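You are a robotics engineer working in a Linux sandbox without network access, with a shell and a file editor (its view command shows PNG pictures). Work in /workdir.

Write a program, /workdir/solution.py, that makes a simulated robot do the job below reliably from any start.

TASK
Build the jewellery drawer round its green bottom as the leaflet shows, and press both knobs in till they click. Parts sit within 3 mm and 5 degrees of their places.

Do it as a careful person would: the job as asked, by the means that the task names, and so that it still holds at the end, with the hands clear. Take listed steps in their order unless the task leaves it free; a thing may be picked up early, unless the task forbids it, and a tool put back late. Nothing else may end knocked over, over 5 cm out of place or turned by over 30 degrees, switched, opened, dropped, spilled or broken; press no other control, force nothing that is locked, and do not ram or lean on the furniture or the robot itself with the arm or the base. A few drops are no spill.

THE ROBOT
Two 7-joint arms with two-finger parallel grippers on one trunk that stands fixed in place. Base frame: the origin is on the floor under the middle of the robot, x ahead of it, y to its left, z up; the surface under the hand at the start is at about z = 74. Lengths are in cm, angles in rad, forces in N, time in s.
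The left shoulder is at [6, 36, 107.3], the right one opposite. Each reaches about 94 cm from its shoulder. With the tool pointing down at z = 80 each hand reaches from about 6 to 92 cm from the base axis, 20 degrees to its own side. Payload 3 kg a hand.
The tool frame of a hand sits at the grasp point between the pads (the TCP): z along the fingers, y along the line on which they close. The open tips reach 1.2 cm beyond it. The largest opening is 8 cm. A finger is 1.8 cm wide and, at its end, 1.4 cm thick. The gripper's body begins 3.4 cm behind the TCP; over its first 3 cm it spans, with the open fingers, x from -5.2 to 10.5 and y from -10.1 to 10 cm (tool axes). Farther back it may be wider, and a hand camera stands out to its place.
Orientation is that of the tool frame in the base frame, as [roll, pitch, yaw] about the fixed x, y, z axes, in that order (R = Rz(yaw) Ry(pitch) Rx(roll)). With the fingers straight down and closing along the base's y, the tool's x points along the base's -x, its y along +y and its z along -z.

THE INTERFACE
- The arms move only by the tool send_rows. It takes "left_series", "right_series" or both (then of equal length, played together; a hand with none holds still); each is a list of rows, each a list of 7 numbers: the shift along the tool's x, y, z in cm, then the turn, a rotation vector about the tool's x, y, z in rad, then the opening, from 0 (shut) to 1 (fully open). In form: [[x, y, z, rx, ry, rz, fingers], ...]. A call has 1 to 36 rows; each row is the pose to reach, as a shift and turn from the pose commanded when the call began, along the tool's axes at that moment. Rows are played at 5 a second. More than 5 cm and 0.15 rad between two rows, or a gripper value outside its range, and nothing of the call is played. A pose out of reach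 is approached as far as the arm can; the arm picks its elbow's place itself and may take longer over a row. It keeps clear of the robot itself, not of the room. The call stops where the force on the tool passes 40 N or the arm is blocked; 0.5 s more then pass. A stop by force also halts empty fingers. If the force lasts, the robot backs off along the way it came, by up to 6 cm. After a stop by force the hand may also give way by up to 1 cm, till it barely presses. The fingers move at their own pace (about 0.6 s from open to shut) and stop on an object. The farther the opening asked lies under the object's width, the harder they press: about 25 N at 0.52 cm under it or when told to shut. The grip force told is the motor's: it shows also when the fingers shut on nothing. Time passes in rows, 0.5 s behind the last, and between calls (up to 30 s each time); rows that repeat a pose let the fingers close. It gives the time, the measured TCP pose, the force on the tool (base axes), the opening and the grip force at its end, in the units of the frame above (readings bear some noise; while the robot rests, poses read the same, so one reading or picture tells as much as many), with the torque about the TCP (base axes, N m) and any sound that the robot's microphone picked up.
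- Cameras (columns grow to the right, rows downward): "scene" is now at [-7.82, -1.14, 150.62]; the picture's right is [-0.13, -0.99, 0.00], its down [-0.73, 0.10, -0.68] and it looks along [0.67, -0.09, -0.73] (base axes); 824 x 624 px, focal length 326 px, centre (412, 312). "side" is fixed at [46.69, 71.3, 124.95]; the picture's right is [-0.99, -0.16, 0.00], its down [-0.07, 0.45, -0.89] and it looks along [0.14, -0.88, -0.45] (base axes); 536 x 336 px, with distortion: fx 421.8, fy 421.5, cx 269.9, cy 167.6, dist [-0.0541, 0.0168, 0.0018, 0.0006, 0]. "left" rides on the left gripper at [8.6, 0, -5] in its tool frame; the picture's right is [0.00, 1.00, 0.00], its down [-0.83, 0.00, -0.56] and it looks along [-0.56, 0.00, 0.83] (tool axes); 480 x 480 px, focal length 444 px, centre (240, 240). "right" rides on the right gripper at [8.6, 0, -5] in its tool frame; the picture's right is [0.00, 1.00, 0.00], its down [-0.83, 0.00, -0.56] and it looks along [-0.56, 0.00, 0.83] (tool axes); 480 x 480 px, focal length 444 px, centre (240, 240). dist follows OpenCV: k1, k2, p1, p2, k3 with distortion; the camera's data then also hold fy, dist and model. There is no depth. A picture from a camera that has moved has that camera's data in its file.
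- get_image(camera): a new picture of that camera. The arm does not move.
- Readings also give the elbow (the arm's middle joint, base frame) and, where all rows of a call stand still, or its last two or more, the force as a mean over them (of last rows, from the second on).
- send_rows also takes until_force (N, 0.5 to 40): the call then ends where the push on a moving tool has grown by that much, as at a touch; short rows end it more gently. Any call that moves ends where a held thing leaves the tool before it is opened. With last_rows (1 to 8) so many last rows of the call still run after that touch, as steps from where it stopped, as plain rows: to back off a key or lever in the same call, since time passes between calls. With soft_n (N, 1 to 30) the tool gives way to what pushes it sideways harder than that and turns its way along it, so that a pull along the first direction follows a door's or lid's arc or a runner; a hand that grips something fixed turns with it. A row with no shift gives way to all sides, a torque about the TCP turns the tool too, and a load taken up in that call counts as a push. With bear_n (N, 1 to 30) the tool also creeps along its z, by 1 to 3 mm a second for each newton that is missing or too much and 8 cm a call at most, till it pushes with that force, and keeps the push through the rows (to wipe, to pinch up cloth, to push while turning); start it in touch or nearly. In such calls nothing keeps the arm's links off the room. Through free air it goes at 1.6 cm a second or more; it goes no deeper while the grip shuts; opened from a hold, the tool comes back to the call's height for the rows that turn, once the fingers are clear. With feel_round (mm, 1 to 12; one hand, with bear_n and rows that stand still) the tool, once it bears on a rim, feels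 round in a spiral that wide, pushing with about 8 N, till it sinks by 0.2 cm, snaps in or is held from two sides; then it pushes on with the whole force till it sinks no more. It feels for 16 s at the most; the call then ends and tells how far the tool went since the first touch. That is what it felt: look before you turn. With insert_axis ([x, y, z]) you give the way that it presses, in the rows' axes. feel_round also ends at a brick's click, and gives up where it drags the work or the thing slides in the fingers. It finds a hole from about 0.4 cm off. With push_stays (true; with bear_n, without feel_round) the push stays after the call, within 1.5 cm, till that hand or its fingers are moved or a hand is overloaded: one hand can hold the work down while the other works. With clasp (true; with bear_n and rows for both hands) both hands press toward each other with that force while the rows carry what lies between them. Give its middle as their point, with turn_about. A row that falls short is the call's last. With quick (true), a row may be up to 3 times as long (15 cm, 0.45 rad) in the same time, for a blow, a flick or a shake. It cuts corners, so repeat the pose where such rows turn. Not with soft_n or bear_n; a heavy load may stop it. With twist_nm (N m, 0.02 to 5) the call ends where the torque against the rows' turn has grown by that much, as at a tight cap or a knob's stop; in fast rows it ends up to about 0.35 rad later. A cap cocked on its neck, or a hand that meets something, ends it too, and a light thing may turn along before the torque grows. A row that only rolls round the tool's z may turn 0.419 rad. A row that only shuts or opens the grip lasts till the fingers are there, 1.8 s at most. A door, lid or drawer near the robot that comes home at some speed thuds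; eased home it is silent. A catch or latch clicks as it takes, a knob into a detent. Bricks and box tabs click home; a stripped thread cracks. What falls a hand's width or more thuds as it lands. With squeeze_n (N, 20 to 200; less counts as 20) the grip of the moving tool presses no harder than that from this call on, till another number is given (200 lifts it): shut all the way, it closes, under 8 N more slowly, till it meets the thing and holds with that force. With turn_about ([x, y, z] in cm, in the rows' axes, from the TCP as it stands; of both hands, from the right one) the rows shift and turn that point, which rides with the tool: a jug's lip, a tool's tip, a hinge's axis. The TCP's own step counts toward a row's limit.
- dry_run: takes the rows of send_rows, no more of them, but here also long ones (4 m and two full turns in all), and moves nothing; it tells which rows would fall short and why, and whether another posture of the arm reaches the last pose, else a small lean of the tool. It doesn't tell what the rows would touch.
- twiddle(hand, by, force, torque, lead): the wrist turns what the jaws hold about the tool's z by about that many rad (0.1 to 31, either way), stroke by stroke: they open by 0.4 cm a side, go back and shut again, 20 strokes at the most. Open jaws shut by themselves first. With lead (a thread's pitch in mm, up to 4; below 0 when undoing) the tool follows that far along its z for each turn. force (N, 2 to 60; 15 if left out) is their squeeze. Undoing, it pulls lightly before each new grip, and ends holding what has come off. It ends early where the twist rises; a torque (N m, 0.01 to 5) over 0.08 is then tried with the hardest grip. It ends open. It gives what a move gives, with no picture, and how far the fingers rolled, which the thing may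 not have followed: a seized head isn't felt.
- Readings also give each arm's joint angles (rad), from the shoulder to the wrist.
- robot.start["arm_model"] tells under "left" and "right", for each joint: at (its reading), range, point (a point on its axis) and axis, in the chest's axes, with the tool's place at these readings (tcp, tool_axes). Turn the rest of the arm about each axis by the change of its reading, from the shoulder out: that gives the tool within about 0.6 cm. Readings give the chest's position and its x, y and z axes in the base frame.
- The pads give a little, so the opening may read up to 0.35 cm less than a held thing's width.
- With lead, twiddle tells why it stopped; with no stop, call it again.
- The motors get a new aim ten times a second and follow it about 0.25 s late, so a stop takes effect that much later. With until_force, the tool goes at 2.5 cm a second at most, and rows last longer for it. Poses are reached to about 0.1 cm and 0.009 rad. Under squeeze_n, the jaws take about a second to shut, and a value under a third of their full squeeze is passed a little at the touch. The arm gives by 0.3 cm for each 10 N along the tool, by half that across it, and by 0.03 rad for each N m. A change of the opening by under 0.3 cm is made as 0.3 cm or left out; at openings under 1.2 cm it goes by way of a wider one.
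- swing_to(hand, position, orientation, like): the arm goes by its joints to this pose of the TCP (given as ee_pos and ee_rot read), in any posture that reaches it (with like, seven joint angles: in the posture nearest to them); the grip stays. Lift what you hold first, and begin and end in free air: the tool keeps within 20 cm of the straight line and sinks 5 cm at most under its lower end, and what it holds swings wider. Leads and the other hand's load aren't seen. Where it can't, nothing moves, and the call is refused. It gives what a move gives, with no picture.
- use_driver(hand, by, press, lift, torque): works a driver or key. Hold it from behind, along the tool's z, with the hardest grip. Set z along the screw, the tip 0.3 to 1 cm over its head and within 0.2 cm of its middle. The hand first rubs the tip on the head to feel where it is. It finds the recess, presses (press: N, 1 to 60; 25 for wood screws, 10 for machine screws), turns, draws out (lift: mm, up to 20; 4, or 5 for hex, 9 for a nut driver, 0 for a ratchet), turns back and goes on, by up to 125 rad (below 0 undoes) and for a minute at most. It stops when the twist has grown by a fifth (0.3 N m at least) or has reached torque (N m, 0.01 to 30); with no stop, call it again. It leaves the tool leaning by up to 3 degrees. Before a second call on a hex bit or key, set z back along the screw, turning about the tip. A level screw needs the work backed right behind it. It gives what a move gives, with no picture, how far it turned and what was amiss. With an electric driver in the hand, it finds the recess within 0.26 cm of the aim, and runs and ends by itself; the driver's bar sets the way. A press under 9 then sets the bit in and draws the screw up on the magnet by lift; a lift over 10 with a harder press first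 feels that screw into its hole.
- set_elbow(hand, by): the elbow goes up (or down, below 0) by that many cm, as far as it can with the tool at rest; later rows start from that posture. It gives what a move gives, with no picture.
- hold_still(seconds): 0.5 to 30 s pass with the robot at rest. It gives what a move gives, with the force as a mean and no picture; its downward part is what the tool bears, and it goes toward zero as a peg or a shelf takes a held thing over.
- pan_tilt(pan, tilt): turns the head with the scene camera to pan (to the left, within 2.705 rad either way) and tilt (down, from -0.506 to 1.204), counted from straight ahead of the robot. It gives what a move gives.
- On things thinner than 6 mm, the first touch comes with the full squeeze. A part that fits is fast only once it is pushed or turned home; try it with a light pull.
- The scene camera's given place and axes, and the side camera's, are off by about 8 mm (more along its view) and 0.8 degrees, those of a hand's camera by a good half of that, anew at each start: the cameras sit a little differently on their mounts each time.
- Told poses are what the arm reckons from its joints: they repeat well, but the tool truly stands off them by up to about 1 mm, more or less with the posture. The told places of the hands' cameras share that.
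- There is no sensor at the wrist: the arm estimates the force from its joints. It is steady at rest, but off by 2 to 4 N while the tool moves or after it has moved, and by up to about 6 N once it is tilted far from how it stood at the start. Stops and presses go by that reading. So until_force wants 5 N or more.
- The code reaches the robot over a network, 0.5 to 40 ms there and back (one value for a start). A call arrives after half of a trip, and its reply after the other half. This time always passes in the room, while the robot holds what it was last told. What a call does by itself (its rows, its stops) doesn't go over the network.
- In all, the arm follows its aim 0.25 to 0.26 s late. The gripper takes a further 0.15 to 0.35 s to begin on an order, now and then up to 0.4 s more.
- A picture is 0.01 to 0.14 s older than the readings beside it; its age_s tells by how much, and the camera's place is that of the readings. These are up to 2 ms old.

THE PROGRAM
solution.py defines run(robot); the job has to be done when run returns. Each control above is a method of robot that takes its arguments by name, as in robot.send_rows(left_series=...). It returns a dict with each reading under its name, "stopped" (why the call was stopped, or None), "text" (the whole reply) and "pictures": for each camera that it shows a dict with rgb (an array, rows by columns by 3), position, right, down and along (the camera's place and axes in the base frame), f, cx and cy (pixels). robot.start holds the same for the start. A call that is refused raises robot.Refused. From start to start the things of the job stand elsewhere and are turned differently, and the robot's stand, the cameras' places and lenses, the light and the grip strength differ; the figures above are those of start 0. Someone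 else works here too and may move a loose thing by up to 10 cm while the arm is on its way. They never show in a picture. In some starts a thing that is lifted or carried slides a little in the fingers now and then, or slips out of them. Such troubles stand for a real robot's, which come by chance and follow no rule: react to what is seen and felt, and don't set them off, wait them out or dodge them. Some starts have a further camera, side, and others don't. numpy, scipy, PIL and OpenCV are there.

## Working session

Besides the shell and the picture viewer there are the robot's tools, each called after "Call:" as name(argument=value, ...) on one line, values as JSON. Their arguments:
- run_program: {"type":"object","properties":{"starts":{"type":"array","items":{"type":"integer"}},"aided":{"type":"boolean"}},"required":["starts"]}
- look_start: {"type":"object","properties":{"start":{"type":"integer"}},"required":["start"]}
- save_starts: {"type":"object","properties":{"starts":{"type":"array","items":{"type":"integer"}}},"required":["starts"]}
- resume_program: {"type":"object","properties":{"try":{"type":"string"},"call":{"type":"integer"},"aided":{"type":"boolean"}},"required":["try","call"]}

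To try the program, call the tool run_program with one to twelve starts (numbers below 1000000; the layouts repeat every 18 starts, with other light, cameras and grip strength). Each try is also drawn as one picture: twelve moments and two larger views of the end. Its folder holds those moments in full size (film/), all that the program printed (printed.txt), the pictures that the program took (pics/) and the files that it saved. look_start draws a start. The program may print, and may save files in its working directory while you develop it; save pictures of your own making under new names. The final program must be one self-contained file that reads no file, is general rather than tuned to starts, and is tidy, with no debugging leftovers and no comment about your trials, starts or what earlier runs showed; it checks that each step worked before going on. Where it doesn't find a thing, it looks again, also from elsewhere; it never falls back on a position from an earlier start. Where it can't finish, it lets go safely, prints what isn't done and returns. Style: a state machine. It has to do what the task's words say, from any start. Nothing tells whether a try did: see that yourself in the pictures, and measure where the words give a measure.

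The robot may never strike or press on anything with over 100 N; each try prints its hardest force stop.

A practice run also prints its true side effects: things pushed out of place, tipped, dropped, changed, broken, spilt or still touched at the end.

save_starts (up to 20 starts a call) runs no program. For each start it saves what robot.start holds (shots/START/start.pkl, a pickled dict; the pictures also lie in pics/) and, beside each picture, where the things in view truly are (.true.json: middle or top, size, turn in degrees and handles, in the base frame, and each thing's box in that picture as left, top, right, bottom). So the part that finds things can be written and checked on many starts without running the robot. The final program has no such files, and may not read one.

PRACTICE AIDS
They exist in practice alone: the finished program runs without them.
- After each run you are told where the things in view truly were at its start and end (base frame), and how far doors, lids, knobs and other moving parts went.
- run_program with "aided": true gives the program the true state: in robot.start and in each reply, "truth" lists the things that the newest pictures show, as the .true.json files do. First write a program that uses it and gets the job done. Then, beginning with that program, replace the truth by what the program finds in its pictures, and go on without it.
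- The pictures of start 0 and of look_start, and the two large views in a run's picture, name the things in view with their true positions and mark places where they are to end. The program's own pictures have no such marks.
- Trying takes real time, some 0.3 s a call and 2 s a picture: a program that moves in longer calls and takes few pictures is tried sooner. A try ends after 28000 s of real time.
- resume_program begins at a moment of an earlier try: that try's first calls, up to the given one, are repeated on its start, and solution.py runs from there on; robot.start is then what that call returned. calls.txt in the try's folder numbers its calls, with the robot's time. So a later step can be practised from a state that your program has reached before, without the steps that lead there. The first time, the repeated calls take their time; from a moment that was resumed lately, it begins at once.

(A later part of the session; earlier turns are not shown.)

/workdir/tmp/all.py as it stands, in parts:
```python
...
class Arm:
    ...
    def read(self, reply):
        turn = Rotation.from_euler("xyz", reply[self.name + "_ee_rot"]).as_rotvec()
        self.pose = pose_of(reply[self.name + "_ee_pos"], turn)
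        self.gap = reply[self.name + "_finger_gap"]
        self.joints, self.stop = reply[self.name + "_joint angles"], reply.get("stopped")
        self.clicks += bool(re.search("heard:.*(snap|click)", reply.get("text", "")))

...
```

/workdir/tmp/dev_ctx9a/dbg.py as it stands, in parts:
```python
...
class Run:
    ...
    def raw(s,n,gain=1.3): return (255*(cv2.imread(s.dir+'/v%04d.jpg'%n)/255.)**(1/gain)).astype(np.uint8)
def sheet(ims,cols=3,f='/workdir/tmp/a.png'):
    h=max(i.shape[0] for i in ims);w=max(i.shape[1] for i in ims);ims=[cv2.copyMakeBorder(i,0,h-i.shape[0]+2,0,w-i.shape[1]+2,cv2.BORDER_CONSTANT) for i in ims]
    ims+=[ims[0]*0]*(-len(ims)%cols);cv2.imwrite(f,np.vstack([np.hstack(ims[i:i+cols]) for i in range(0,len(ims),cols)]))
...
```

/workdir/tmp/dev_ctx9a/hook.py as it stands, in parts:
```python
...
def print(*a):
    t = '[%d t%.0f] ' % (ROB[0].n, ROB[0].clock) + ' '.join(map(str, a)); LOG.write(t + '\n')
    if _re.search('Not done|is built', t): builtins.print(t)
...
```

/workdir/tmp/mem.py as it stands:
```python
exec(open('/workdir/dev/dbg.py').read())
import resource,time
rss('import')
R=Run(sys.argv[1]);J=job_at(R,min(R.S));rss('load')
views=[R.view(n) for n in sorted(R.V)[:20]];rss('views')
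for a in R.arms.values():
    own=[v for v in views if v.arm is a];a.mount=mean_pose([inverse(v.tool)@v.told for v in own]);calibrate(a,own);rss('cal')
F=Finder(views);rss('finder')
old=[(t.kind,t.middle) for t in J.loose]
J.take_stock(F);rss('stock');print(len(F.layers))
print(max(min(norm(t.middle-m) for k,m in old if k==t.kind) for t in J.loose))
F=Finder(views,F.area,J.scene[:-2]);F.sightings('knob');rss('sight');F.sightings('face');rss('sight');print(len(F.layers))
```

```bash
cd /workdir; sed -n 330,490p dev/p5_job.py
```

```text
        """Takes the first of the moves that its arm can make; tells whether there is one."""
        for move in itertools.islice(untried_first(moves), 60):
            pick, place = move.grip.on(move.thing), move.seat.locate() @ move.grip.tool
            goals = [pick @ shift(z=-9), pick, shift(z=move.seat.entry + 5) @ place, shift(z=move.seat.release) @ place]
            if move.arm.reaches(self.partner(move.arm), *goals):
                self.move = move
                return True
        return False

    def moves_onward(self, thing, step, arms):
        """Moves that take an upright part into the drawer, or a lying knob into the stand."""
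        scene = self.others(thing)
        if thing.upright:
            count = LIKE_TURNED.get(step.kind, 1)
            seats = [Seat(lambda turn=turn: guided_pose(step, self.built) @ spin(Z, turn), list(self.built.values()),
                          step.entry, step.release, step)
                     for turn in np.arange(count) * 2 * np.pi / count]
            yield from plan_moves(thing, upright_grips(step.kind, step.hold), seats, arms, scene)
        elif thing.kind == "knob" and abs(thing.pose[2, 2]) < 0.3:
            thing.pose = thing.pose @ spin(Z, np.arctan2(-thing.pose[2, 1], -thing.pose[2, 0]))
            for leans, askew in (((0.85, 0.75), 0.1), ((-0.5,), 0.12), ((0.65, -0.4), 0.22)):
                moves = plan_moves(thing, knob_grips(leans), self.stand_seats(askew), arms, scene)
                yield from itertools.islice(moves, 8)

    def stand_seats(self, lean):
        """The free holes of the stand, for a knob that comes leaning toward the upright hand."""
        stand, askew = self.stand, shift(z=0.45) @ spin(Y, lean) @ shift(z=-0.45)
        return [Seat(lambda pose=hole @ spin(Z, turn) @ askew: stand.pose @ pose, [stand], 0.7, 0.28,
                     rests=inverse(askew))
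                for hole in HOLES if room(carry(stand.pose @ hole, [[0, 0, 1.4]]), self.loose) > 1
                for turn in np.arange(12) * np.pi / 6]

    def moves_to_hand(self, thing):
        """Moves that take a lying board by its edges and hold it out upright for the other hand."""
        if thing.shape.size.max() < 10 or abs(thing.pose[2, 2]) > 0.7:
            return
        scene, length = self.others(thing), thing.shape.size.argmax()
        grips = [grip for grip in square_grips(thing) if abs(grip.tool[2, 1]) > 0.99
                 and abs(grip.tool[length, 3] - HOLDS[thing.kind][0][0][length]) > 5.9]
        for grip in usable(thing, with_skews(thing, grips), self.arms, scene):
            for arm in self.arms:
                tools = [shift(x, y * arm.side, 92) @ spin(X, arm.side * np.pi / 2) @ spin(Z, roll)
                         for x, y, roll in itertools.product((58, 50, 66), (0, 12, -12), (0, np.pi))]
                seats = [Seat(lambda pose=tool @ inverse(grip.tool): pose, offer=True,
                              cost=-0.1 * min(norm(tool[:2, 3] - self.site[:2, 3]), 20))
                         for tool in tools if (tool @ inverse(grip.tool))[2, 2] > 0]
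                yield from itertools.islice(plan_moves(thing, [grip], seats, [arm], scene), 3)

    def moves_from_hand(self, step):
        """Moves by which the free hand takes over the board that the other holds out."""
        thing = self.holder.load.thing
        if step and thing.kind == step.kind:
            yield from self.moves_onward(thing, step, [self.arm])
        yield from self.moves_aside(thing, [self.arm], grips=list(upright_grips(thing.kind, 0)))

    def moves_aside(self, thing, arms, error=None, grips=None):
        """Moves that lay a thing on a free spot, more upright if that can be.

        With an error, the spot has to suit the next step even if the thing comes to lie that far off it.
        """
        scene = self.others(thing)
        sites = [Thing("site", pose, BUILDING_SITE) for pose in (self.site, self.bottom.pose) if pose is not None]
        options = stances(thing.kind)
        present = max(options, key=lambda stance: stance[2, :3] @ thing.pose[2, :3])
        for stance in [stance for stance in options if stance[2, 2] > present[2, 2] + 0.3] + [present]:
            places = free_places(thing, stance, self.mat, scene + sites, arms)
            landed = [replace(grip, landing=landing(thing.shape, grip, stance))
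                      for grip in grips or square_grips(thing)]
            landed = [grip for grip in landed if grip.landing is not None]
            if not grips:
                landed = [grip for grip in with_skews(thing, landed)
                          if grip.square or grip.width < 3 or stance is present]
            for grip in usable(thing, landed, arms, scene):
                seats = [Seat(lambda pose=place @ grip.landing: pose, rests=inverse(grip.landing) @ stance, cost=cost)
                         for cost, place in places]
                moves = itertools.islice(plan_moves(thing, [grip], seats, arms, scene), 60)
                yield from itertools.islice((move for move in moves if not error or stance is not options[0]
                                             or self.leads_on(thing, move.seat.locate() @ move.seat.rests, error)), 5)

    def leads_on(self, thing, pose, error):
        """Whether the next step could go on if a thing lay at a pose, give or take an error."""
        before, middle = thing.pose, carry(pose, thing.shape.middle)
        for x, y, turn in ((1, 0, 0.1), (-1, 0, -0.1), (0, 1, -0.1), (0, -1, 0.1)):
            thing.pose = nudged(pose, error * np.r_[x, y, 0, turn * Z], middle)
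            move = next(self.moves_onward(thing, self.step, self.arms), None)
            if move is None:
                break
        thing.pose = before
        return move is not None

    # -- states: moving things

    def slide_bottom(self):
        """Draws the bottom to the site under the fingertips, stroke by stroke."""
        bottom = self.bottom
        for stroke in range(16):
            self.track(bottom, self.views_of(bottom.middle, 30, 1), 0.7 if stroke else 0.3)
            if off_site(bottom.pose, self.site) < 0.7:
                self.site = bottom.pose
                self.approved.add("bottom")
                return State.CHECK
            scene = self.others(bottom)
            touches = ((plan_touch([point], 3.0, way, yaw_of(bottom.pose), self.arms, scene), way, pose)
                       for point, way, pose in plan_strokes(bottom, self.site, scene))
            touch, way, pose = next((option for option in touches if option[0]), (None, None, None))
            if not touch:
                break
            self.drag(bottom, touch, 3.0, way, wrap(yaw_of(pose) - yaw_of(bottom.pose)))
            bottom.pose = pose
        self.site = None
        raise Trouble("the bottom does not get to its site")

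    def draw_out(self):
        """Draws the next part, which the fingers cannot get round, into the open."""
        for thing in self.unracked:
            if thing.kind == self.step.kind and thing.corners[:, 2].min() < TABLE + 0.4:
                for touch, way in plan_drags(thing, self.mat, self.arms, self.others(thing)):
                    self.drag(thing, touch, 0.0, way)
                    thing.pose = pose_of(way) @ thing.pose
                    self.track(thing, self.close_views(thing, 2), 0.5)
                    return State.PLAN
        raise Trouble(f"the hands find no way to move the {self.step.kind}")

    def drag(self, thing, touch, opening, way, turn=0.0):
        """Presses the fingertips on a thing and takes it along."""
        arm, tool = touch
        self.use(arm)
        self.travel(shift(z=1.2) @ tool, opening)
        if not arm.feel(shift(z=-0.6) @ tool, force=6):
            raise Lost(thing, "is not under the fingers")
        arm.move(shift(z=-0.35) @ arm.aim, stride=0.1)
        arm.move(nudged(arm.aim, np.r_[way, turn * Z], arm.aim[:3, 3]), stride=0.4)
        arm.go(shift(z=1.5) @ arm.aim, stride=0.4)

    def pick(self):
        """Goes in on a thing by the hand's camera and grips it."""
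        thing, grip, seat = self.move.thing, self.move.grip, self.move.seat
        arm, planned = self.use(self.move.arm), thing.middle
        self.travel(grip.on(thing) @ shift(z=-9))
        first = arm.look()
        self.track(thing, [first], 0.25)
        if norm(thing.middle - planned) > 0.5:
            return State.PLAN
        arm.opening = grip.opening
        arm.go(grip.on(thing) @ shift(z=-3.2), stride=1.2, dwell=3)
        self.track(thing, [first, arm.look()], 0.08)
        tool = grip.on(thing)
        arm.settle(tool @ shift(z=-2.2), np.zeros((1, 3)), 0.09)
        if arm.feel(tool, force=8, stride=0.3):
            short = arm.pose[2, 3] - tool[2, 3]
            if short > 0.3:
                arm.go(arm.aim @ shift(z=-3), stride=1)
                raise Lost(thing, "is not free for the fingers")
            arm.move(shift(z=max(short, 0) + 0.08) @ tool, dwell=2)
        arm.grip(0, squeeze_n=25 if thing.shape.colour == "red" else 60)
        if not -0.4 < arm.gap - grip.width < 0.25:
            gap = arm.gap
            arm.grip(grip.opening)
            raise Lost(thing, f"is not in the fingers, which have shut to {gap:.1f} cm")
        giver, origin = self.arms[1], thing.pose
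        if giver.load:
```

```bash
cd /workdir; cat dev/p2_vision.py
```

```text
# ----------------------------------------------------------------------------------------- vision

TIP = np.array([0.9, 0, 1.03])  # between the fingertips, on the camera's side
HUES = np.array([[1, -1, 0], [0, -1, 1], [1 / 3] * 3], np.float32).T


def likeness(hues, low, high):
    """How well hues keep within their ranges, from 0 to 1."""
    beyond = np.maximum(np.maximum(low - hues, hues - high), 0) / np.float32([0.05, 0.03, 0.08])
    return np.exp(-0.5 * (beyond * beyond).sum(-1))


def sample(image, pixels):
    """The image's values at an array of pixel positions."""
    flat = np.asarray(pixels, np.float32).reshape(-1, 2)
    padded = np.vstack([flat, np.zeros((-len(flat) % 1024, 2), np.float32)]).reshape(-1, 1024, 2)
    values = cv2.remap(image, padded, None, cv2.INTER_LINEAR, borderMode=cv2.BORDER_REPLICATE)
    return values.reshape(-1, *image.shape[2:])[:len(flat)].reshape(*pixels.shape[:-1], *image.shape[2:])


class View:
    """A picture of a hand camera, with the place that it was taken from."""

    def __init__(self, picture, arm):
        self.arm, self.tool, self.told = arm, arm.pose, told_pose(picture)
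        self.rgb = np.ascontiguousarray(picture["rgb"], np.uint8)
        self.focal = picture["f"]
        self.centre = np.array([picture["cx"], picture["cy"]]) - 0.5
        self.fingers = Thing("fingers", arm.pose, Shape(make_fingers(arm.gap)))
        self.load = self.fingers

    @property
    def camera(self):
        return self.told @ self.arm.correction

    def smooth(self):
        return cv2.GaussianBlur(self.rgb.astype(np.float32), (0, 0), 0.7)

    def project(self, points):
        """Pixel positions and depths of points."""
        local = carry(inverse(self.camera), points)
        depth = np.maximum(local[..., 2], 1e-3)
        return self.centre + self.focal * local[..., :2] / depth[..., None], depth

    def shows(self, pixels, margin=3):
        return ((pixels > margin) & (pixels < np.array(self.rgb.shape[1::-1]) - 1 - margin)).all(-1)

    def beside(self, things):
        """Mask of the pixels that some things leave free."""
        mask = np.ones(self.rgb.shape[:2], np.uint8)
        for thing in things:
            for solid in thing.shape.solids:
                pixels, depth = self.project(carry(thing.pose, solid.corners))
                if depth.min() > 0.5:
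                    cv2.fillConvexPoly(mask, cv2.convexHull(pixels.astype(np.int32)), 0)
        return mask

    def clear(self):
        """Mask of the pixels that lie well away from the fingers."""
        return cv2.erode(self.beside([self.fingers]), np.ones((25, 25), np.uint8))

    def mat(self):
        """The logarithm of the mat's colour; as it was last seen, if too little of the mat shows here."""
        colours = np.log(self.smooth + 4)
        red, green, blue = colours.transpose(2, 0, 1)
        mat = (green - red > 0.14) & (blue - red > 0.14) & (green - blue < 0.12) & (self.clear > 0)
        if mat.sum() > 8000:
            self.arm.mat = np.median(colours[mat], axis=0)
        return self.arm.mat.astype(np.float32)

    def hues(self, colours):
        """Redness, blueness and brightness of colours, as logarithms relative to the mat."""
        return (np.log(colours + 4) - self.mat) @ HUES

    def likeness(self, colour):
        """How well each pixel fits a colour."""
        low, high = np.array(COLOURS[colour], np.float32).T
        return np.maximum(likeness(self.hues(self.smooth), low, high), (self.smooth[..., 1] > 238) & (high[2] > 1))

    def outline(self, things, scene):
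        """The edge points of things that show here: rows of point, tangent, tints and a silhouette flag."""
        eye = self.camera[:3, 3]
        found = []
        for thing in things:
            edges = thing.shape.edges @ thing.pose[:3, :3].T
            point, tangent, first, second, bevel1, bevel2 = edges.transpose(1, 0, 2)
            point = point + thing.pose[:3, 3]
            sight = unit(eye - point)
            front1, front2 = (first * sight).sum(1), (second * sight).sum(1)
            rim = (front1 > 0) != (front2 > 0)
            crease = (front1 > 0) & (front2 > 0) & ((first * second).sum(1) < 0.8)
            share = np.where(rim, (front1 > 0) == (front1 + front2 > 0), 0.5)[:, None]
            inset = point - share * bevel1 - (1 - share) * bevel2
            keep = (rim | crease) & self.shows(self.project(point)[0]) & (abs((tangent * sight).sum(1)) < 0.97)
            tangent = tangent * np.copysign(1, (np.cross(sight, tangent) * (first + second)).sum(1))[:, None]
            found.append(np.c_[point, inset, tangent, thing.shape.tints, rim][keep])
        found = np.vstack(found)
        for other in {*things, *scene, self.fingers, self.load}:
            back = inverse(other.pose)
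            found = found[~other.shape.hides(carry(back, found[:, :3]), carry(back, eye))]
        return found[:, 3:]

    def motion(self, trace):
        """Where edge points show, the way across their edges, and how their shifts move them that way."""
        pixels, depth = self.project(trace[:, :3])
        across = unit(self.project(trace[:, :3] + 0.01 * trace[:, 3:6])[0] - pixels)[:, ::-1] * [1, -1]
        local = np.c_[across, -(across * (pixels - self.centre)).sum(1) / self.focal]
        return pixels, across, (local * (self.focal / depth)[:, None]) @ self.camera[:3, :3].T

    def strokes(self, things, scene):
        """Where the edge points of things show and which way they run, as rows that are near if they look alike."""
        pixels, across, _ = self.motion(self.outline(things, scene))
        return np.c_[pixels, 6 * (across[:, 0] ** 2 - across[:, 1] ** 2), 12 * across.prod(1)]

    def profiles(self, trace, radius):
        """From -radius to radius pixels across edge points: slope, contrast and how well the colour suits."""
        pixels, across, _ = self.motion(trace)
        grid = (pixels[:, None, None] + across[:, None, None] * np.arange(-radius - 3, radius + 4)[:, None, None]
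                + (across[:, ::-1] * [1, -1])[:, None, None] * np.array([-2.0, 0.0, 2.0])[:, None])
        colours = sample(self.smooth, grid).mean(2)
        slope = norm(colours[:, 4:-2] - colours[:, 2:-4])
        suits = likeness(self.hues(colours), trace[:, None, 6:9], trace[:, None, 9:12])
        suits = np.maximum(suits, (colours.max(2) > 245) & (trace[:, 11:12] > 1))
        suits = np.minimum(suits[:, :-6], np.maximum(suits[:, 6:], trace[:, 12:]))
        return slope, slope / (20 + norm(colours[:, 3:-3])), 0.2 + 0.8 * suits


def freedom(shifts, turns, axes=np.eye(4)):
    """The spread of a pose as six twists, the two loosest shifts first.

    shifts and turns are standard deviations along and about the x, y and z of the given axes.
    """
    twists = np.kron(np.eye(2), axes[:3, :3]) * np.r_[shifts, turns]
    return twists[:, [*np.argsort(shifts)[::-1], 3, 4, 5]]


def resting(place, yaw, height=0.06):
    """The freedom of a thing that stands on a level surface."""
    return freedom((place, place, min(height, 0.9 * place)), (1e-5, 1e-5, yaw))


class Fit:
    """Moves a rigid group of things till its edges lie on those in the views.

    support is the share of the edges that are seen where they should be; weakest is that share
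    among the edges that pin down the least certain of the loose shifts; doubt is the greatest
    share of missing edges among those that pin down one.
    """

    CONTRAST = 0.05

    def __init__(self, things, views, spread, scene=()):
        self.things, self.views, self.spread, self.scene = things, views, spread, scene
        self.start = [thing.pose for thing in things]
        self.centre = np.mean([thing.middle for thing in things], axis=0)
        self.support = self.weakest = self.doubt = 0.0
        self.set(np.zeros(6))
        if self.count >= 12:
            self.set(self.search())
            for width in (2.5, 1.6, 1.2, 1.0):
                self.set(self.refine(width), trace=False)

    def set(self, amounts, trace=True):
        before = self.things[0].pose
        self.amounts, self.step = amounts, self.spread @ amounts
        for thing, start in zip(self.things, self.start):
            thing.pose = nudged(start, self.step, self.centre)
        if trace:
            traces = [(view, view.outline(self.things, self.scene)) for view in self.views]
            self.traces = [pair for pair in traces if len(pair[1])]
            self.count = sum(len(trace) for _, trace in traces)
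        else:
            step = self.things[0].pose @ inverse(before)
            for _, trace in self.traces:
                trace[:, :3], trace[:, 3:6] = carry(step, trace[:, :3]), trace[:, 3:6] @ step[:3, :3].T

    def gradient(self, view, trace):
        """How many pixels each edge point moves for each freedom, and for each cm across its edge."""
        motion = view.motion(trace)[2]
        return np.c_[motion, np.cross(trace[:, :3] - self.centre - self.step[:3], motion)] @ self.spread, norm(motion)

    def search(self):
        """Tries a grid over the two loose shifts and that other freedom which moves the edges most."""
        traces = [(view, trace[::max(1, self.count // 500)]) for view, trace in self.traces]
        slopes = np.vstack([self.gradient(view, trace)[0] for view, trace in traces])
        ranges = 2.5 * np.percentile(abs(slopes), 95, axis=0)
        loose = [0, 1, 2 + ranges[2:].argmax()]
        slopes, ranges = slopes[:, loose], ranges[loose]
        steps = np.clip(np.ceil(ranges / 1.5), 1, 9).astype(int)
        radius = int(min(2.5 * abs(slopes).sum(1).max() + 4, 120))
        _, contrast, suits = np.hstack([view.profiles(trace, radius) for view, trace in traces])
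        peaks = suits * (contrast >= ndimage.maximum_filter1d(contrast, 3)) * contrast / (contrast + 2 * self.CONTRAST)
        blur = max(1.2, 0.5 * (ranges / steps).max())
        reach = np.arange(-int(2.5 * blur), int(2.5 * blur) + 1)
        merit = np.max([np.roll(peaks, k, 1) * np.exp(-0.5 * (k / blur) ** 2) for k in reach], axis=0)
        grid = np.array(list(itertools.product(*[np.linspace(-2.5, 2.5, 2 * n + 1) for n in steps])))
        columns = np.clip(np.rint(grid @ slopes.T).astype(int) + radius, 0, 2 * radius)
        scores = merit[np.arange(len(merit)), columns].mean(1) - 0.002 * (grid ** 2).sum(1)
        return grid[scores.argmax()] @ np.eye(6)[loose]

    def refine(self, width):
        """One robust least-squares step on the edges that lie within some widths."""
        if not self.traces:
            return self.amounts
        gradient, pixels = map(np.concatenate, zip(*[self.gradient(view, trace) for view, trace in self.traces]))
        slope, contrast, suits = np.hstack([view.profiles(trace, 10) for view, trace in self.traces])
        scale = np.minimum(width * np.maximum(pixels / 30, 1.0), 4.0)
        peak = (slope[:, 1:-1] >= slope[:, :-2]) & (slope[:, 1:-1] > slope[:, 2:])
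        nearness = np.exp(-0.5 * (np.arange(-9, 10) / scale[:, None]) ** 2)
        rows, best = np.arange(len(slope)), 1 + (peak * np.sqrt(contrast * suits)[:, 1:-1] * nearness).argmax(1)
        before, top, after = (slope[rows, best + k] for k in (-1, 0, 1))
        offset = best - 10 + np.clip(0.5 * (after - before) / np.maximum(2 * top - before - after, 1e-6), -1, 1)
        strength = contrast[rows, best] ** 2 / (contrast[rows, best] ** 2 + self.CONTRAST ** 2)
        hit = suits[rows, best] * strength * np.exp(-0.5 * (offset / scale) ** 2)
        weighted = gradient.T * hit / (6 * (0.4 ** 2 + (0.012 * pixels) ** 2))
        shifts = gradient[:, :2] / pixels[:, None] / norm(self.spread[:, :2].T)
        self.support = hit.mean()
        self.weakest = eigvalsh(shifts.T * hit @ shifts, shifts.T @ shifts + 0.2 * np.eye(2))[0]
        self.doubt = eigvalsh(shifts.T * (1 - hit) @ shifts, shifts.T @ shifts + 0.2 * np.eye(2))[1]
        return self.amounts + np.linalg.solve(np.eye(6) + weighted @ gradient, weighted @ offset - self.amounts)

    def pixels_from(self, pose):
        """How far the edges have moved in the first picture, at the most, since the first thing had a pose."""
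        view, trace = self.traces[0]
        pixels, across, _ = view.motion(trace)
        before = view.project(carry(pose @ inverse(self.things[0].pose), trace[:, :3]))[0]
        return abs(((pixels - before) * across).sum(1)).max()

    def ground(self):
        """Puts the things back at the height that they are known to have."""
        for thing in self.things:
            thing.pose = shift(z=-self.step[2]) @ thing.pose
        return self

    def undo(self):
        for thing, start in zip(self.things, self.start):
            thing.pose = start


def refit(thing, views, scene, reach, lengthwise=0.0):
    """Measures a thing that lies within about the reach of its pose, or some more along its length."""
    size = thing.shape.size
    length = thing.pose[:3, size.argmax()]
    axes, turn = spin(Z, np.arctan2(length[1], length[0])), min(2.5 * reach / size.max(), 0.2)
    along = max(reach, lengthwise * norm(length[:2]))
    if thing.steady:
        spread = freedom((along, reach, min(0.09, 0.9 * reach)), (1e-5, 1e-5, turn), axes)
        return Fit([thing], views, spread, scene).ground()
    roll, less = min(1.5 * reach / np.median(size), 0.2), 0.3 * reach
    for shifts, turns in (((along, reach, less), (0.3 * roll, 0.3 * turn, turn)),
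                          ((0.9 * less, less, reach), (roll, 0.3 * turn, 0.3 * turn)),
                          ((less, 0.9 * less, reach), (0.3 * turn, turn, 0.3 * turn)),
                          ((less, less, 0.9 * less), (0.3 * roll, 0.3 * turn, 0.3 * turn))):
        fit = Fit([thing], views, freedom(shifts, turns, axes), scene)
    return fit


def shared_features(views):
    """Rows of two views' numbers and the rays along which their cameras see the same feature."""
    sift, matcher = cv2.SIFT_create(nfeatures=900, contrastThreshold=0.015), cv2.BFMatcher()
    features = []
    for view in views:
        spots, marks = sift.detectAndCompute(cv2.cvtColor(view.rgb, cv2.COLOR_RGB2GRAY), view.clear)
        pixels = np.array([spot.pt for spot in spots]).reshape(-1, 2) - 0.25
        features.append((np.c_[(pixels - view.centre) / view.focal, np.ones(len(spots))], marks))
    pairs = []
    for i, j in itertools.combinations(range(len(views)), 2):
        if min(len(features[i][0]), len(features[j][0])) > 2:
            pairs += [(i, j, *features[i][0][best.queryIdx], *features[j][0][best.trainIdx])
                      for best, next_best in matcher.knnMatch(features[i][1], features[j][1], k=2)
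                      if best.distance < 0.72 * next_best.distance]
    return np.array(pairs)


def fingertip_ray(views):
    """The ray along which a camera sees the point between its fingertips, or None if they are not made out."""
    view = copy.copy(views[0])
    view.smooth = np.mean([other.smooth for other in views], axis=0)
    half = view.arm.gap / 2
    plates = [box((0.87, TIP[0]), (s * (half + 0.93), s * (half + 1.43)), (-0.55, TIP[2])) for s in (-1, 1)]
    tips = view.fingers = view.load = Thing("fingertips", view.tool, Shape(plates, colour="white"))
    fit = Fit([tips], [view], freedom((0.3, 0.35, 0.1), (1e-5, 1e-5, 0.002), view.camera))
    return unit(carry(inverse(view.camera) @ tips.pose, TIP)) if fit.support > 0.4 else None


def calibrate(arm, views):
    """Finds how the camera truly sits on the hand, from features that the views share and from the fingertips."""
    pairs = shared_features(views)
    if len(pairs) < 60:
        raise Trouble(f"the {arm.name} camera shows too little to be calibrated")
    first, second = pairs[:, :2].astype(int).T
    told, focal = np.array([view.told for view in views]), views[0].focal

    def misses(values, scale, tip_ray):
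        correction = pose_of(values[:3], values[3:] / 50)
        cameras = told @ correction
        ray1 = np.einsum("nij,nj->ni", cameras[first, :3, :3], pairs[:, 2:5])
        ray2 = np.einsum("nij,nj->ni", cameras[second, :3, :3], pairs[:, 5:8])
        base = unit(cameras[first, :3, 3] - cameras[second, :3, 3])
        plane1, plane2 = np.cross(base, ray1), np.cross(base, ray2)
        miss = focal * (plane1 * ray2).sum(1) / np.hypot(norm(plane1), norm(plane2))
        tip_miss = [] if tip_ray is None else unit(carry(inverse(arm.mount @ correction), TIP)) - tip_ray
        return np.r_[miss / np.hypot(miss, scale), 0.3 * values, np.multiply(tip_miss, 2 * focal)]

    values = np.zeros(6)
    for anchored in (False, True, True):
        tip_ray = fingertip_ray(views) if anchored else None
        for scale in (10, 4, 1.5, 0.8):
            values = least_squares(misses, values, args=(scale, tip_ray)).x
        arm.correction = pose_of(values[:3], values[3:] / 50)


class Finder:
    """Looks for things in a set of views, by their colour seen from above and then by their edges.

    Colours and edges that known things account for count for less.
    """

    CORNER, CELL, CELLS = np.array([20.0, -68.0]), 0.25, (368, 544)

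    def __init__(self, views, area=None, known=()):
        self.views, self.known = views, known
        self.colour, self.likenesses, self.layers = None, [], {}
        self.area = self.find_mat() if area is None else area

    def layer(self, colour, height):
        """A map of how much a level plane shows a colour, averaged over the views."""
        if colour != self.colour:
            alike = [thing for thing in self.known
                     if thing.kind == "leaflet" or (thing.shape.colour == colour and thing.kind in SHAPES)]
            shares = (view.likeness(colour) * (0.4 + 0.6 * view.beside(alike)) for view in self.views)
            self.likenesses = [np.uint8(255 * np.dstack([share * view.clear, view.clear]))
                               for view, share in zip(self.views, shares)]
            self.colour, self.layers = colour, {}
        height = round(height * 3) / 3
        if height not in self.layers:
            cells = np.indices(self.CELLS).transpose(1, 2, 0) * self.CELL + self.CORNER
            points = np.dstack([cells, np.full(self.CELLS, height)]).astype(np.float32)
            total = np.zeros((*self.CELLS, 2), np.float32)
            for view, likeness in zip(self.views, self.likenesses):
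                pixels = view.project(points)[0].astype(np.float32)
                steepness = unit(view.camera[:3, 3] - points)[..., 2:]
                total += cv2.remap(likeness, pixels, None, cv2.INTER_LINEAR) * steepness ** 4
            self.layers[height] = total[..., 0] / np.maximum(total[..., 1], 0.05 * 255)
        return self.layers[height]

    def find_mat(self):
        """The region that the work mat covers."""
        labels, count = ndimage.label(ndimage.binary_opening(self.layer("mat", TABLE) > 0.6, iterations=3))
        if not count:
            raise Trouble("the work mat is not in sight")
        cells = np.argwhere(labels == 1 + np.bincount(labels.ravel())[1:].argmax())
        return region(cv2.boxPoints(cv2.minAreaRect(np.float32(cells * self.CELL + self.CORNER))))

    def guesses(self, shape, stance, scene, count):
        """The best poses by colour alone, with their scores; the stance tells the way up and the height."""
        tops, rings, centre = top_view(shape, stance)
        level = np.median(tops[:, 2])
        pitch = 1 if np.ptp(tops[:, :2], axis=0).min() < 3 else 2
        seeds = cv2.blur(self.layer(shape.colour, level), (3, 3)) > 0.25
        cells = np.argwhere(seeds[::pitch, ::pitch]) * pitch
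        places = np.c_[cells * self.CELL + self.CORNER, np.full(len(cells), level - 0.15)]
        free = self.area.distance(places) < (3.5 if shape.size.max() < 30 else -10)
        for thing in scene:
            free &= thing.distance(places) > 0
        cells, places = cells[free], places[free]
        yaws = np.arange(0, 2 * np.pi, np.clip(0.3 / norm(tops[:, :2]).max(), 0.025, 0.3))
        scores = np.zeros((len(yaws), len(cells)), np.float32)
        for points, weight in ((tops, 1 / len(tops)), (rings, -1 / len(rings))):
            for x, y, z in points:
                layer = np.pad(self.layer(shape.colour, z), 100)
                offsets = complex(x, y) * np.exp(1j * yaws) / self.CELL + (100 + 100j)
                flat = np.rint(offsets.real).astype(int) * layer.shape[1] + np.rint(offsets.imag).astype(int)
                scores += weight * layer.ravel()[flat[:, None] + cells @ [layer.shape[1], 1]]
        best, guesses = scores.max(0), []
        while len(guesses) < count and best.max(initial=0) > 0.15:
            k = best.argmax()
            pose = shift(*places[k, :2]) @ spin(Z, yaws[scores[:, k].argmax()]) @ shift(*-centre) @ stance
            guesses.append((best[k], pose))
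            best[shape.distance(carry(inverse(pose), places)) < 0.6] = 0
        return guesses

    def find(self, kinds, stance, scene):
        """The best match for any of the kinds, which share one outline, and how sure it is."""
        best, merit = None, 0
        for score, pose in self.guesses(SHAPES[kinds[0]], stance, scene, 3):
            if score > merit:
                under = [*carry(pose, SHAPES[kinds[0]].middle)[:2], TABLE + 0.25]
                if any(other.kind == "bottom" and other.distance(under) < 0 for other in scene):
                    pose = shift(z=0.5) @ pose
                thing, support = best_turn(kinds, pose, self.views, scene)
                if score * support > merit and all(thing.overlap(other) < 0.3 for other in scene):
                    best, merit = thing, score * support
        return best, merit

    def sightings(self, kind):
        """Poses at which a kind's colour shows, in any stance and also on top of things; the best first."""
        shape, scene, found = SHAPES[kind], self.known, []
        for stance, height in itertools.product(stances(kind), (0, 1.3, 3, 5)):
            found += [(score, pose) for score, pose in self.guesses(shape, shift(z=height) @ stance, scene, 3)
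                      if surface(carry(pose, shape.skin), scene).max() > TABLE + height - 0.9]
        return [pose for _, pose in sorted(found, key=lambda pair: -pair[0])]

    def known_edges(self):
        things = [thing for thing in self.known if thing.kind in SHAPES]
        return [cKDTree(view.strokes(things, self.known)) for view in self.views]

    def novelty(self, thing):
        """The share of a thing's edges that do not fall on those of known things."""
        gaps = [tree.query(view.strokes([thing], self.known))[0] for view, tree in zip(self.views, self.known_edges)]
        return np.mean(np.concatenate([[0], *gaps]) > 5)

    def match(self, kind, poses, berths):
        """The best match and its edges' support: right in one of the berths, or let down from one of the poses."""
        shape, scene, matches = SHAPES[kind], self.known, []
        for pose in poses:
            rest = settled(shape, pose, scene)
            floor = surface(carry(pose, [shape.centroid]), scene)[0]
            flat = shift(z=floor - carry(pose, shape.corners)[:, 2].min()) @ pose
            matches.append(best_turn([kind], flat, self.views, scene, floor < TABLE + 0.6))
            if max(apart(rest, flat)) > 0.1:
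                matches.append(best_turn([kind], rest, self.views, scene, False))
        matches = [(thing, support * min(0.25 + self.novelty(thing), 1)) for thing, support in matches]
        for thing in (Thing(kind, berth) for berth in berths):
            matches.append((thing, refit(thing, self.views, scene, 0.15).support + 0.05))
        matches = [pair for pair in matches if all(pair[0].overlap(other) < 0.45 for other in scene)]
        return max(matches, key=lambda pair: pair[1] - 0.05 * (not pair[0].steady), default=(None, 0.0))


def top_view(shape, stance):
    """Points on a shape's coloured top and in a ring round it, about their centre; that centre."""
    solids = [solid.moved(stance) for solid in shape.painted]
    corners = np.vstack([solid.corners[:, :2] for solid in solids])
    low, high = corners.min(0), corners.max(0)
    grid = np.mgrid[low[0] - 1:high[0] + 1:0.11, low[1] - 1:high[1] + 1:0.11].reshape(2, -1).T
    spans = [solid.span(np.c_[grid, np.zeros(len(grid))], Z) for solid in solids]
    heights = np.max([np.where(leave > enter, leave, 0) for enter, leave in spans], axis=0)
    tops = np.c_[grid, heights][heights > 0]
    gaps, nearest = cKDTree(tops[:, :2]).query(grid, distance_upper_bound=0.7)
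    around = (gaps > 0.3) & (gaps < 0.7)
    centre, chooser, chosen = (low + high) / 2, np.random.default_rng(0), []
    rings = np.c_[grid[around], tops[nearest[around], 2]]
    for points in (tops, rings[shape.distance(carry(inverse(stance), rings)) > 0]):
        points = points - [*centre, 0]
        odds = 0.1 + (norm(points[:, :2]) / norm(points[:, :2]).max()) ** 8
        chosen.append(chooser.choice(points, 70, p=odds / odds.sum()))
    return *chosen, centre


def best_turn(kinds, pose, views, scene, steady=True):
    """Fits the kinds at the turns that look alike; gives the best thing and its edges' support."""
    upright = pose[2, 2] > 0.8
    turns = 9 if kinds[0] == ("pull" if upright else "knob") else 1 if upright and kinds[0] in LIKE_TURNED else 2
    fits = []
    for kind, k in itertools.product(kinds, range(turns)):
        shape = SHAPES[kind]
        normal = pose[:3, np.abs(pose[2, :3]).argmax()]
        axis = Z if steady else normal * np.sign(normal[2])
        start = nudged(pose, np.r_[0, 0, 0, 2 * np.pi * k / turns * axis], carry(pose, shape.middle))
        thing = Thing(kind, start, steady=steady)
        reach = max(0.2 if steady else 0.3, shape.size.min() / 40)
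        fits.append(refit(thing, views, scene, reach, shape.size.max() / 40))
    best = max(fits, key=lambda fit: fit.support)
    return best.things[0], best.support
```

```bash
cd /workdir; cat dev/dbg.py; cat tmp/q74.py; cat tmp/mem.py
```

```text
exec(open('/workdir/dev/off.py').read())
def things_of(ds): return [Thing(k,p,None if c is None else Shape([Hull(h) for h in c]),st) for k,p,c,st in ds]
class Run:
    def __init__(s,pre):
        s.dir=glob.glob(f'/workdir/runs/{pre}*')[0];d=pickle.load(open(s.dir+'/debug.pkl','rb'));s.V,s.F,s.S=d['views'],d['fits'],d['snaps'];s.arms={n:FA(n) for n in('left','right')}
    def view(s,n):
        d=s.V[n];a=s.arms[d['hand']];a.pose=d['tool'];a.gap=d['gap'];a.mat=d['mat']
        if n>44 or not np.allclose(d['correction'],np.eye(4)): a.correction=d['correction']
        T=d['told'];return View(dict(rgb=cv2.imread(s.dir+'/v%04d.jpg'%n)[...,::-1],f=d['f'],cx=d['cx'],cy=d['cy'],position=T[:3,3],right=T[:3,0],down=T[:3,1],along=T[:3,2]),a)
    def fit(s,k):
        f=s.F[k];V=[s.view(n) for n in f['views']]
        for v,l in zip(V,f['loads']):
            if l: v.load=things_of(l)[0]
        return things_of(f['things']),V,things_of(f['scene']),f
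    def show(s,i,crop=480,gain=1.3,**o):
        T,V,S,f=s.fit(i);return [overlay(v,T,S,crop=crop,gain=gain,**o) for v in V]
    def raw(s,n,gain=1.3): return (255*(cv2.imread(s.dir+'/v%04d.jpg'%n)/255.)**(1/gain)).astype(np.uint8)
def sheet(ims,cols=3,f='/workdir/tmp/a.png'):
    h=max(i.shape[0] for i in ims);w=max(i.shape[1] for i in ims);ims=[cv2.copyMakeBorder(i,0,h-i.shape[0]+2,0,w-i.shape[1]+2,cv2.BORDER_CONSTANT) for i in ims]
    ims+=[ims[0]*0]*(-len(ims)%cols);cv2.imwrite(f,np.vstack([np.hstack(ims[i:i+cols]) for i in range(0,len(ims),cols)]))
class Rb:
    class Refused(Exception): pass
    def dry_run(s,**k): return {'text':'ok'}
def job_at(R,n):
    d=R.S[n];r=Rb();r.start=pickle.load(open('/workdir/shots/0/start.pkl','rb'));J=Job(r)
    for a,v in zip(J.arms,d['arms']): vars(a).update(v);a.robot=r;a.load=None;a.joints=[0]*7
    J.fixed,J.loose=things_of(d['fixed']),things_of(d['loose']);J.built=dict(zip(d['built'],things_of(d['built'].values())))
    J.mat=Hull(d['mat']);vars(J).update(d['plain']);J.missing=[J.loose[i] if i>=0 else J.bottom for i in d['missing']];J.pending=[State(p) for p in d['pending']]
    return J
exec(open('/workdir/dev/dbg.py').read())
import os
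for d in sorted(glob.glob('/workdir/runs/02[56]_*')):
    if not os.path.exists(d+'/debug.pkl'): continue
    try: R=Run(os.path.basename(d))
    except Exception as e: continue
    ks=sorted(R.V)
    for a in R.arms.values(): a.correction=np.eye(4)
    views=[R.view(n) for n in ks[:20]]
    for n in ks[20:]:
        R.arms[R.V[n]['hand']].correction=R.V[n]['correction']
    F=Finder(views);out=[]
    G=F.guesses(SHAPES['leaflet'],STANDING,[],3)
    for reach in (0.2,0.65):
        res=[]
        for sc,p in G:
            th=Thing('leaflet',p);f=refit(th,views,[],reach,42.4/40)
            res.append((round(float(sc*f.support),2),round(float(f.support),2),th.pose[:2,3].round(1),round(float(yaw_of(th.pose)),3)))
        out.append(max(res,key=lambda r:r[0]))
    print(os.path.basename(d),*out,flush=True)
exec(open('/workdir/dev/dbg.py').read())
import resource,time
rss('import')
R=Run(sys.argv[1]);J=job_at(R,min(R.S));rss('load')
views=[R.view(n) for n in sorted(R.V)[:20]];rss('views')
for a in R.arms.values():
    own=[v for v in views if v.arm is a];a.mount=mean_pose([inverse(v.tool)@v.told for v in own]);calibrate(a,own);rss('cal')
F=Finder(views);rss('finder')
old=[(t.kind,t.middle) for t in J.loose]
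J.take_stock(F);rss('stock');print(len(F.layers))
print(max(min(norm(t.middle-m) for k,m in old if k==t.kind) for t in J.loose))
F=Finder(views,F.area,J.scene[:-2]);F.sightings('knob');rss('sight');F.sightings('face');rss('sight');print(len(F.layers))
```

```bash
cd /workdir; export OMP_NUM_THREADS=1 OPENBLAS_NUM_THREADS=1; cat > tmp/q96.py <<'E'
exec(open('/workdir/dev/dbg.py').read())
R=Run('027_start96')
ks=sorted(R.V);print(len(ks),ks[:22])
ims=[R.raw(n,1.0) for n in ks[:20]]
sheet([cv2.resize(i,(320,320)) for i in ims],5)
print(R.V[ks[25]]['correction'].round(3),R.V[ks[35]]['correction'].round(3))
print([ (t.get('name'),t.get('middle')) for t in R.V[ks[1]]['truth']][:20])
E
python3 tmp/q96.py; cat dev/p1_shapes.py | head -60
```

```text
220 [6, 8, 10, 12, 14, 16, 18, 20, 22, 24, 27, 29, 31, 33, 35, 37, 39, 41, 43, 45, 52, 54]
[[ 1.     0.006 -0.002 -0.188]
 [-0.006  1.    -0.004  0.169]
 [ 0.002  0.004  1.    -0.46 ]
 [ 0.     0.     0.     1.   ]] [[ 1.     0.001  0.    -0.302]
 [-0.001  1.     0.002 -0.187]
 [-0.    -0.002  1.     0.044]
 [ 0.     0.     0.     1.   ]]
[('lined drawer bottom', None), ('drawer face', None), ('drawer end', None), ('drawer side', None), ('short divider', None), ('drawer side', None), ('short divider', None), ('long divider', None), ('ring roll', None), ('ring roll', None), ('ring roll', None), ('watch pillow', None), ('small cover', None), ('drawer pull', None), ('small cover', None), ('drawer pull', None)]
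# ----------------------------------------------------------------------------------------- shapes

COLOURS = {  # ranges of redness, blueness and brightness, of surfaces that face upward
    "mat": ((-0.06, 0.06), (-0.03, 0.04), (-0.8, 0.5)),
    "green": ((-0.2, 0.05), (-0.22, -0.11), (-0.8, 0.05)),
    "wood": ((0.2, 0.43), (-0.27, -0.08), (0.54, 1.2)),
    "tan": ((0.35, 0.44), (-0.3, -0.23), (0.25, 0.55)),
    "brown": ((0.48, 0.62), (-0.25, -0.12), (-0.35, 0.2)),
    "orange": ((0.56, 0.71), (-0.44, -0.3), (-0.05, 0.42)),
    "red": ((0.6, 1.3), (0.0, 0.18), (-0.7, 0.35)),
    "white": ((0.18, 0.36), (-0.1, 0.04), (0.0, 1.1)),
    "black": ((0.1, 0.5), (-0.18, 0.15), (-3.0, -0.75)),
}
TINTS = {  # the same, of surfaces in any light
    "green": ((-0.2, 0.1), (-0.25, -0.05), (-4, 2)),
    "wood": ((0.15, 0.52), (-0.33, -0.07), (-4, 2)),
    "tan": ((0.3, 0.52), (-0.36, -0.12), (-4, 2)),
    "brown": ((0.45, 0.7), (-0.34, -0.07), (-4, 0.6)),
    "orange": ((0.57, 0.8), (-0.52, -0.18), (-4, 2)),
    "red": ((0.4, 1.3), (-0.02, 0.2), (-4, 2)),
    "white": ((-1, 1), (-1, 1), (-4, 2)),
    "black": ((0.05, 0.5), (-0.25, 0.1), (-4, -0.4)),
}


class Hull:
    """A convex solid."""

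    def __init__(self, corners):
        self.corners = np.array(corners, float)
        planes = ConvexHull(self.corners).equations
        planes = planes[np.unique(planes.round(4) + 0.0, axis=0, return_index=True)[1]]
        self.normals, self.limits = planes[:, :3], -planes[:, 3]

    def distance(self, points):
        """How far points lie outside (roughly so off the edges); below zero they are inside."""
        return (points @ self.normals.T - self.limits).max(-1)

    def span(self, points, ways, grow=0.0):
        """Where the lines points + t * ways enter and leave the solid."""
        rate = ways @ self.normals.T
        rate = np.where(np.abs(rate) < 1e-9, 1e-9, rate)
        meet = (self.limits + grow - points @ self.normals.T) / rate
        return np.where(rate < 0, meet, -np.inf).max(-1), np.where(rate > 0, meet, np.inf).min(-1)

    def moved(self, pose):
        return Hull(carry(pose, self.corners))


def box(x, y, z):
    """A block; each extent is a (low, high) pair or a half width."""
    return Hull(list(itertools.product(*[e if np.ndim(e) else (-e, e) for e in (x, y, z)])))


def loft(*sections):
    """The solid through level outlines, each given as (points, height)."""
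    return Hull([(x, y, height) for outline, height in sections for x, y in outline])


def region(outline):
```

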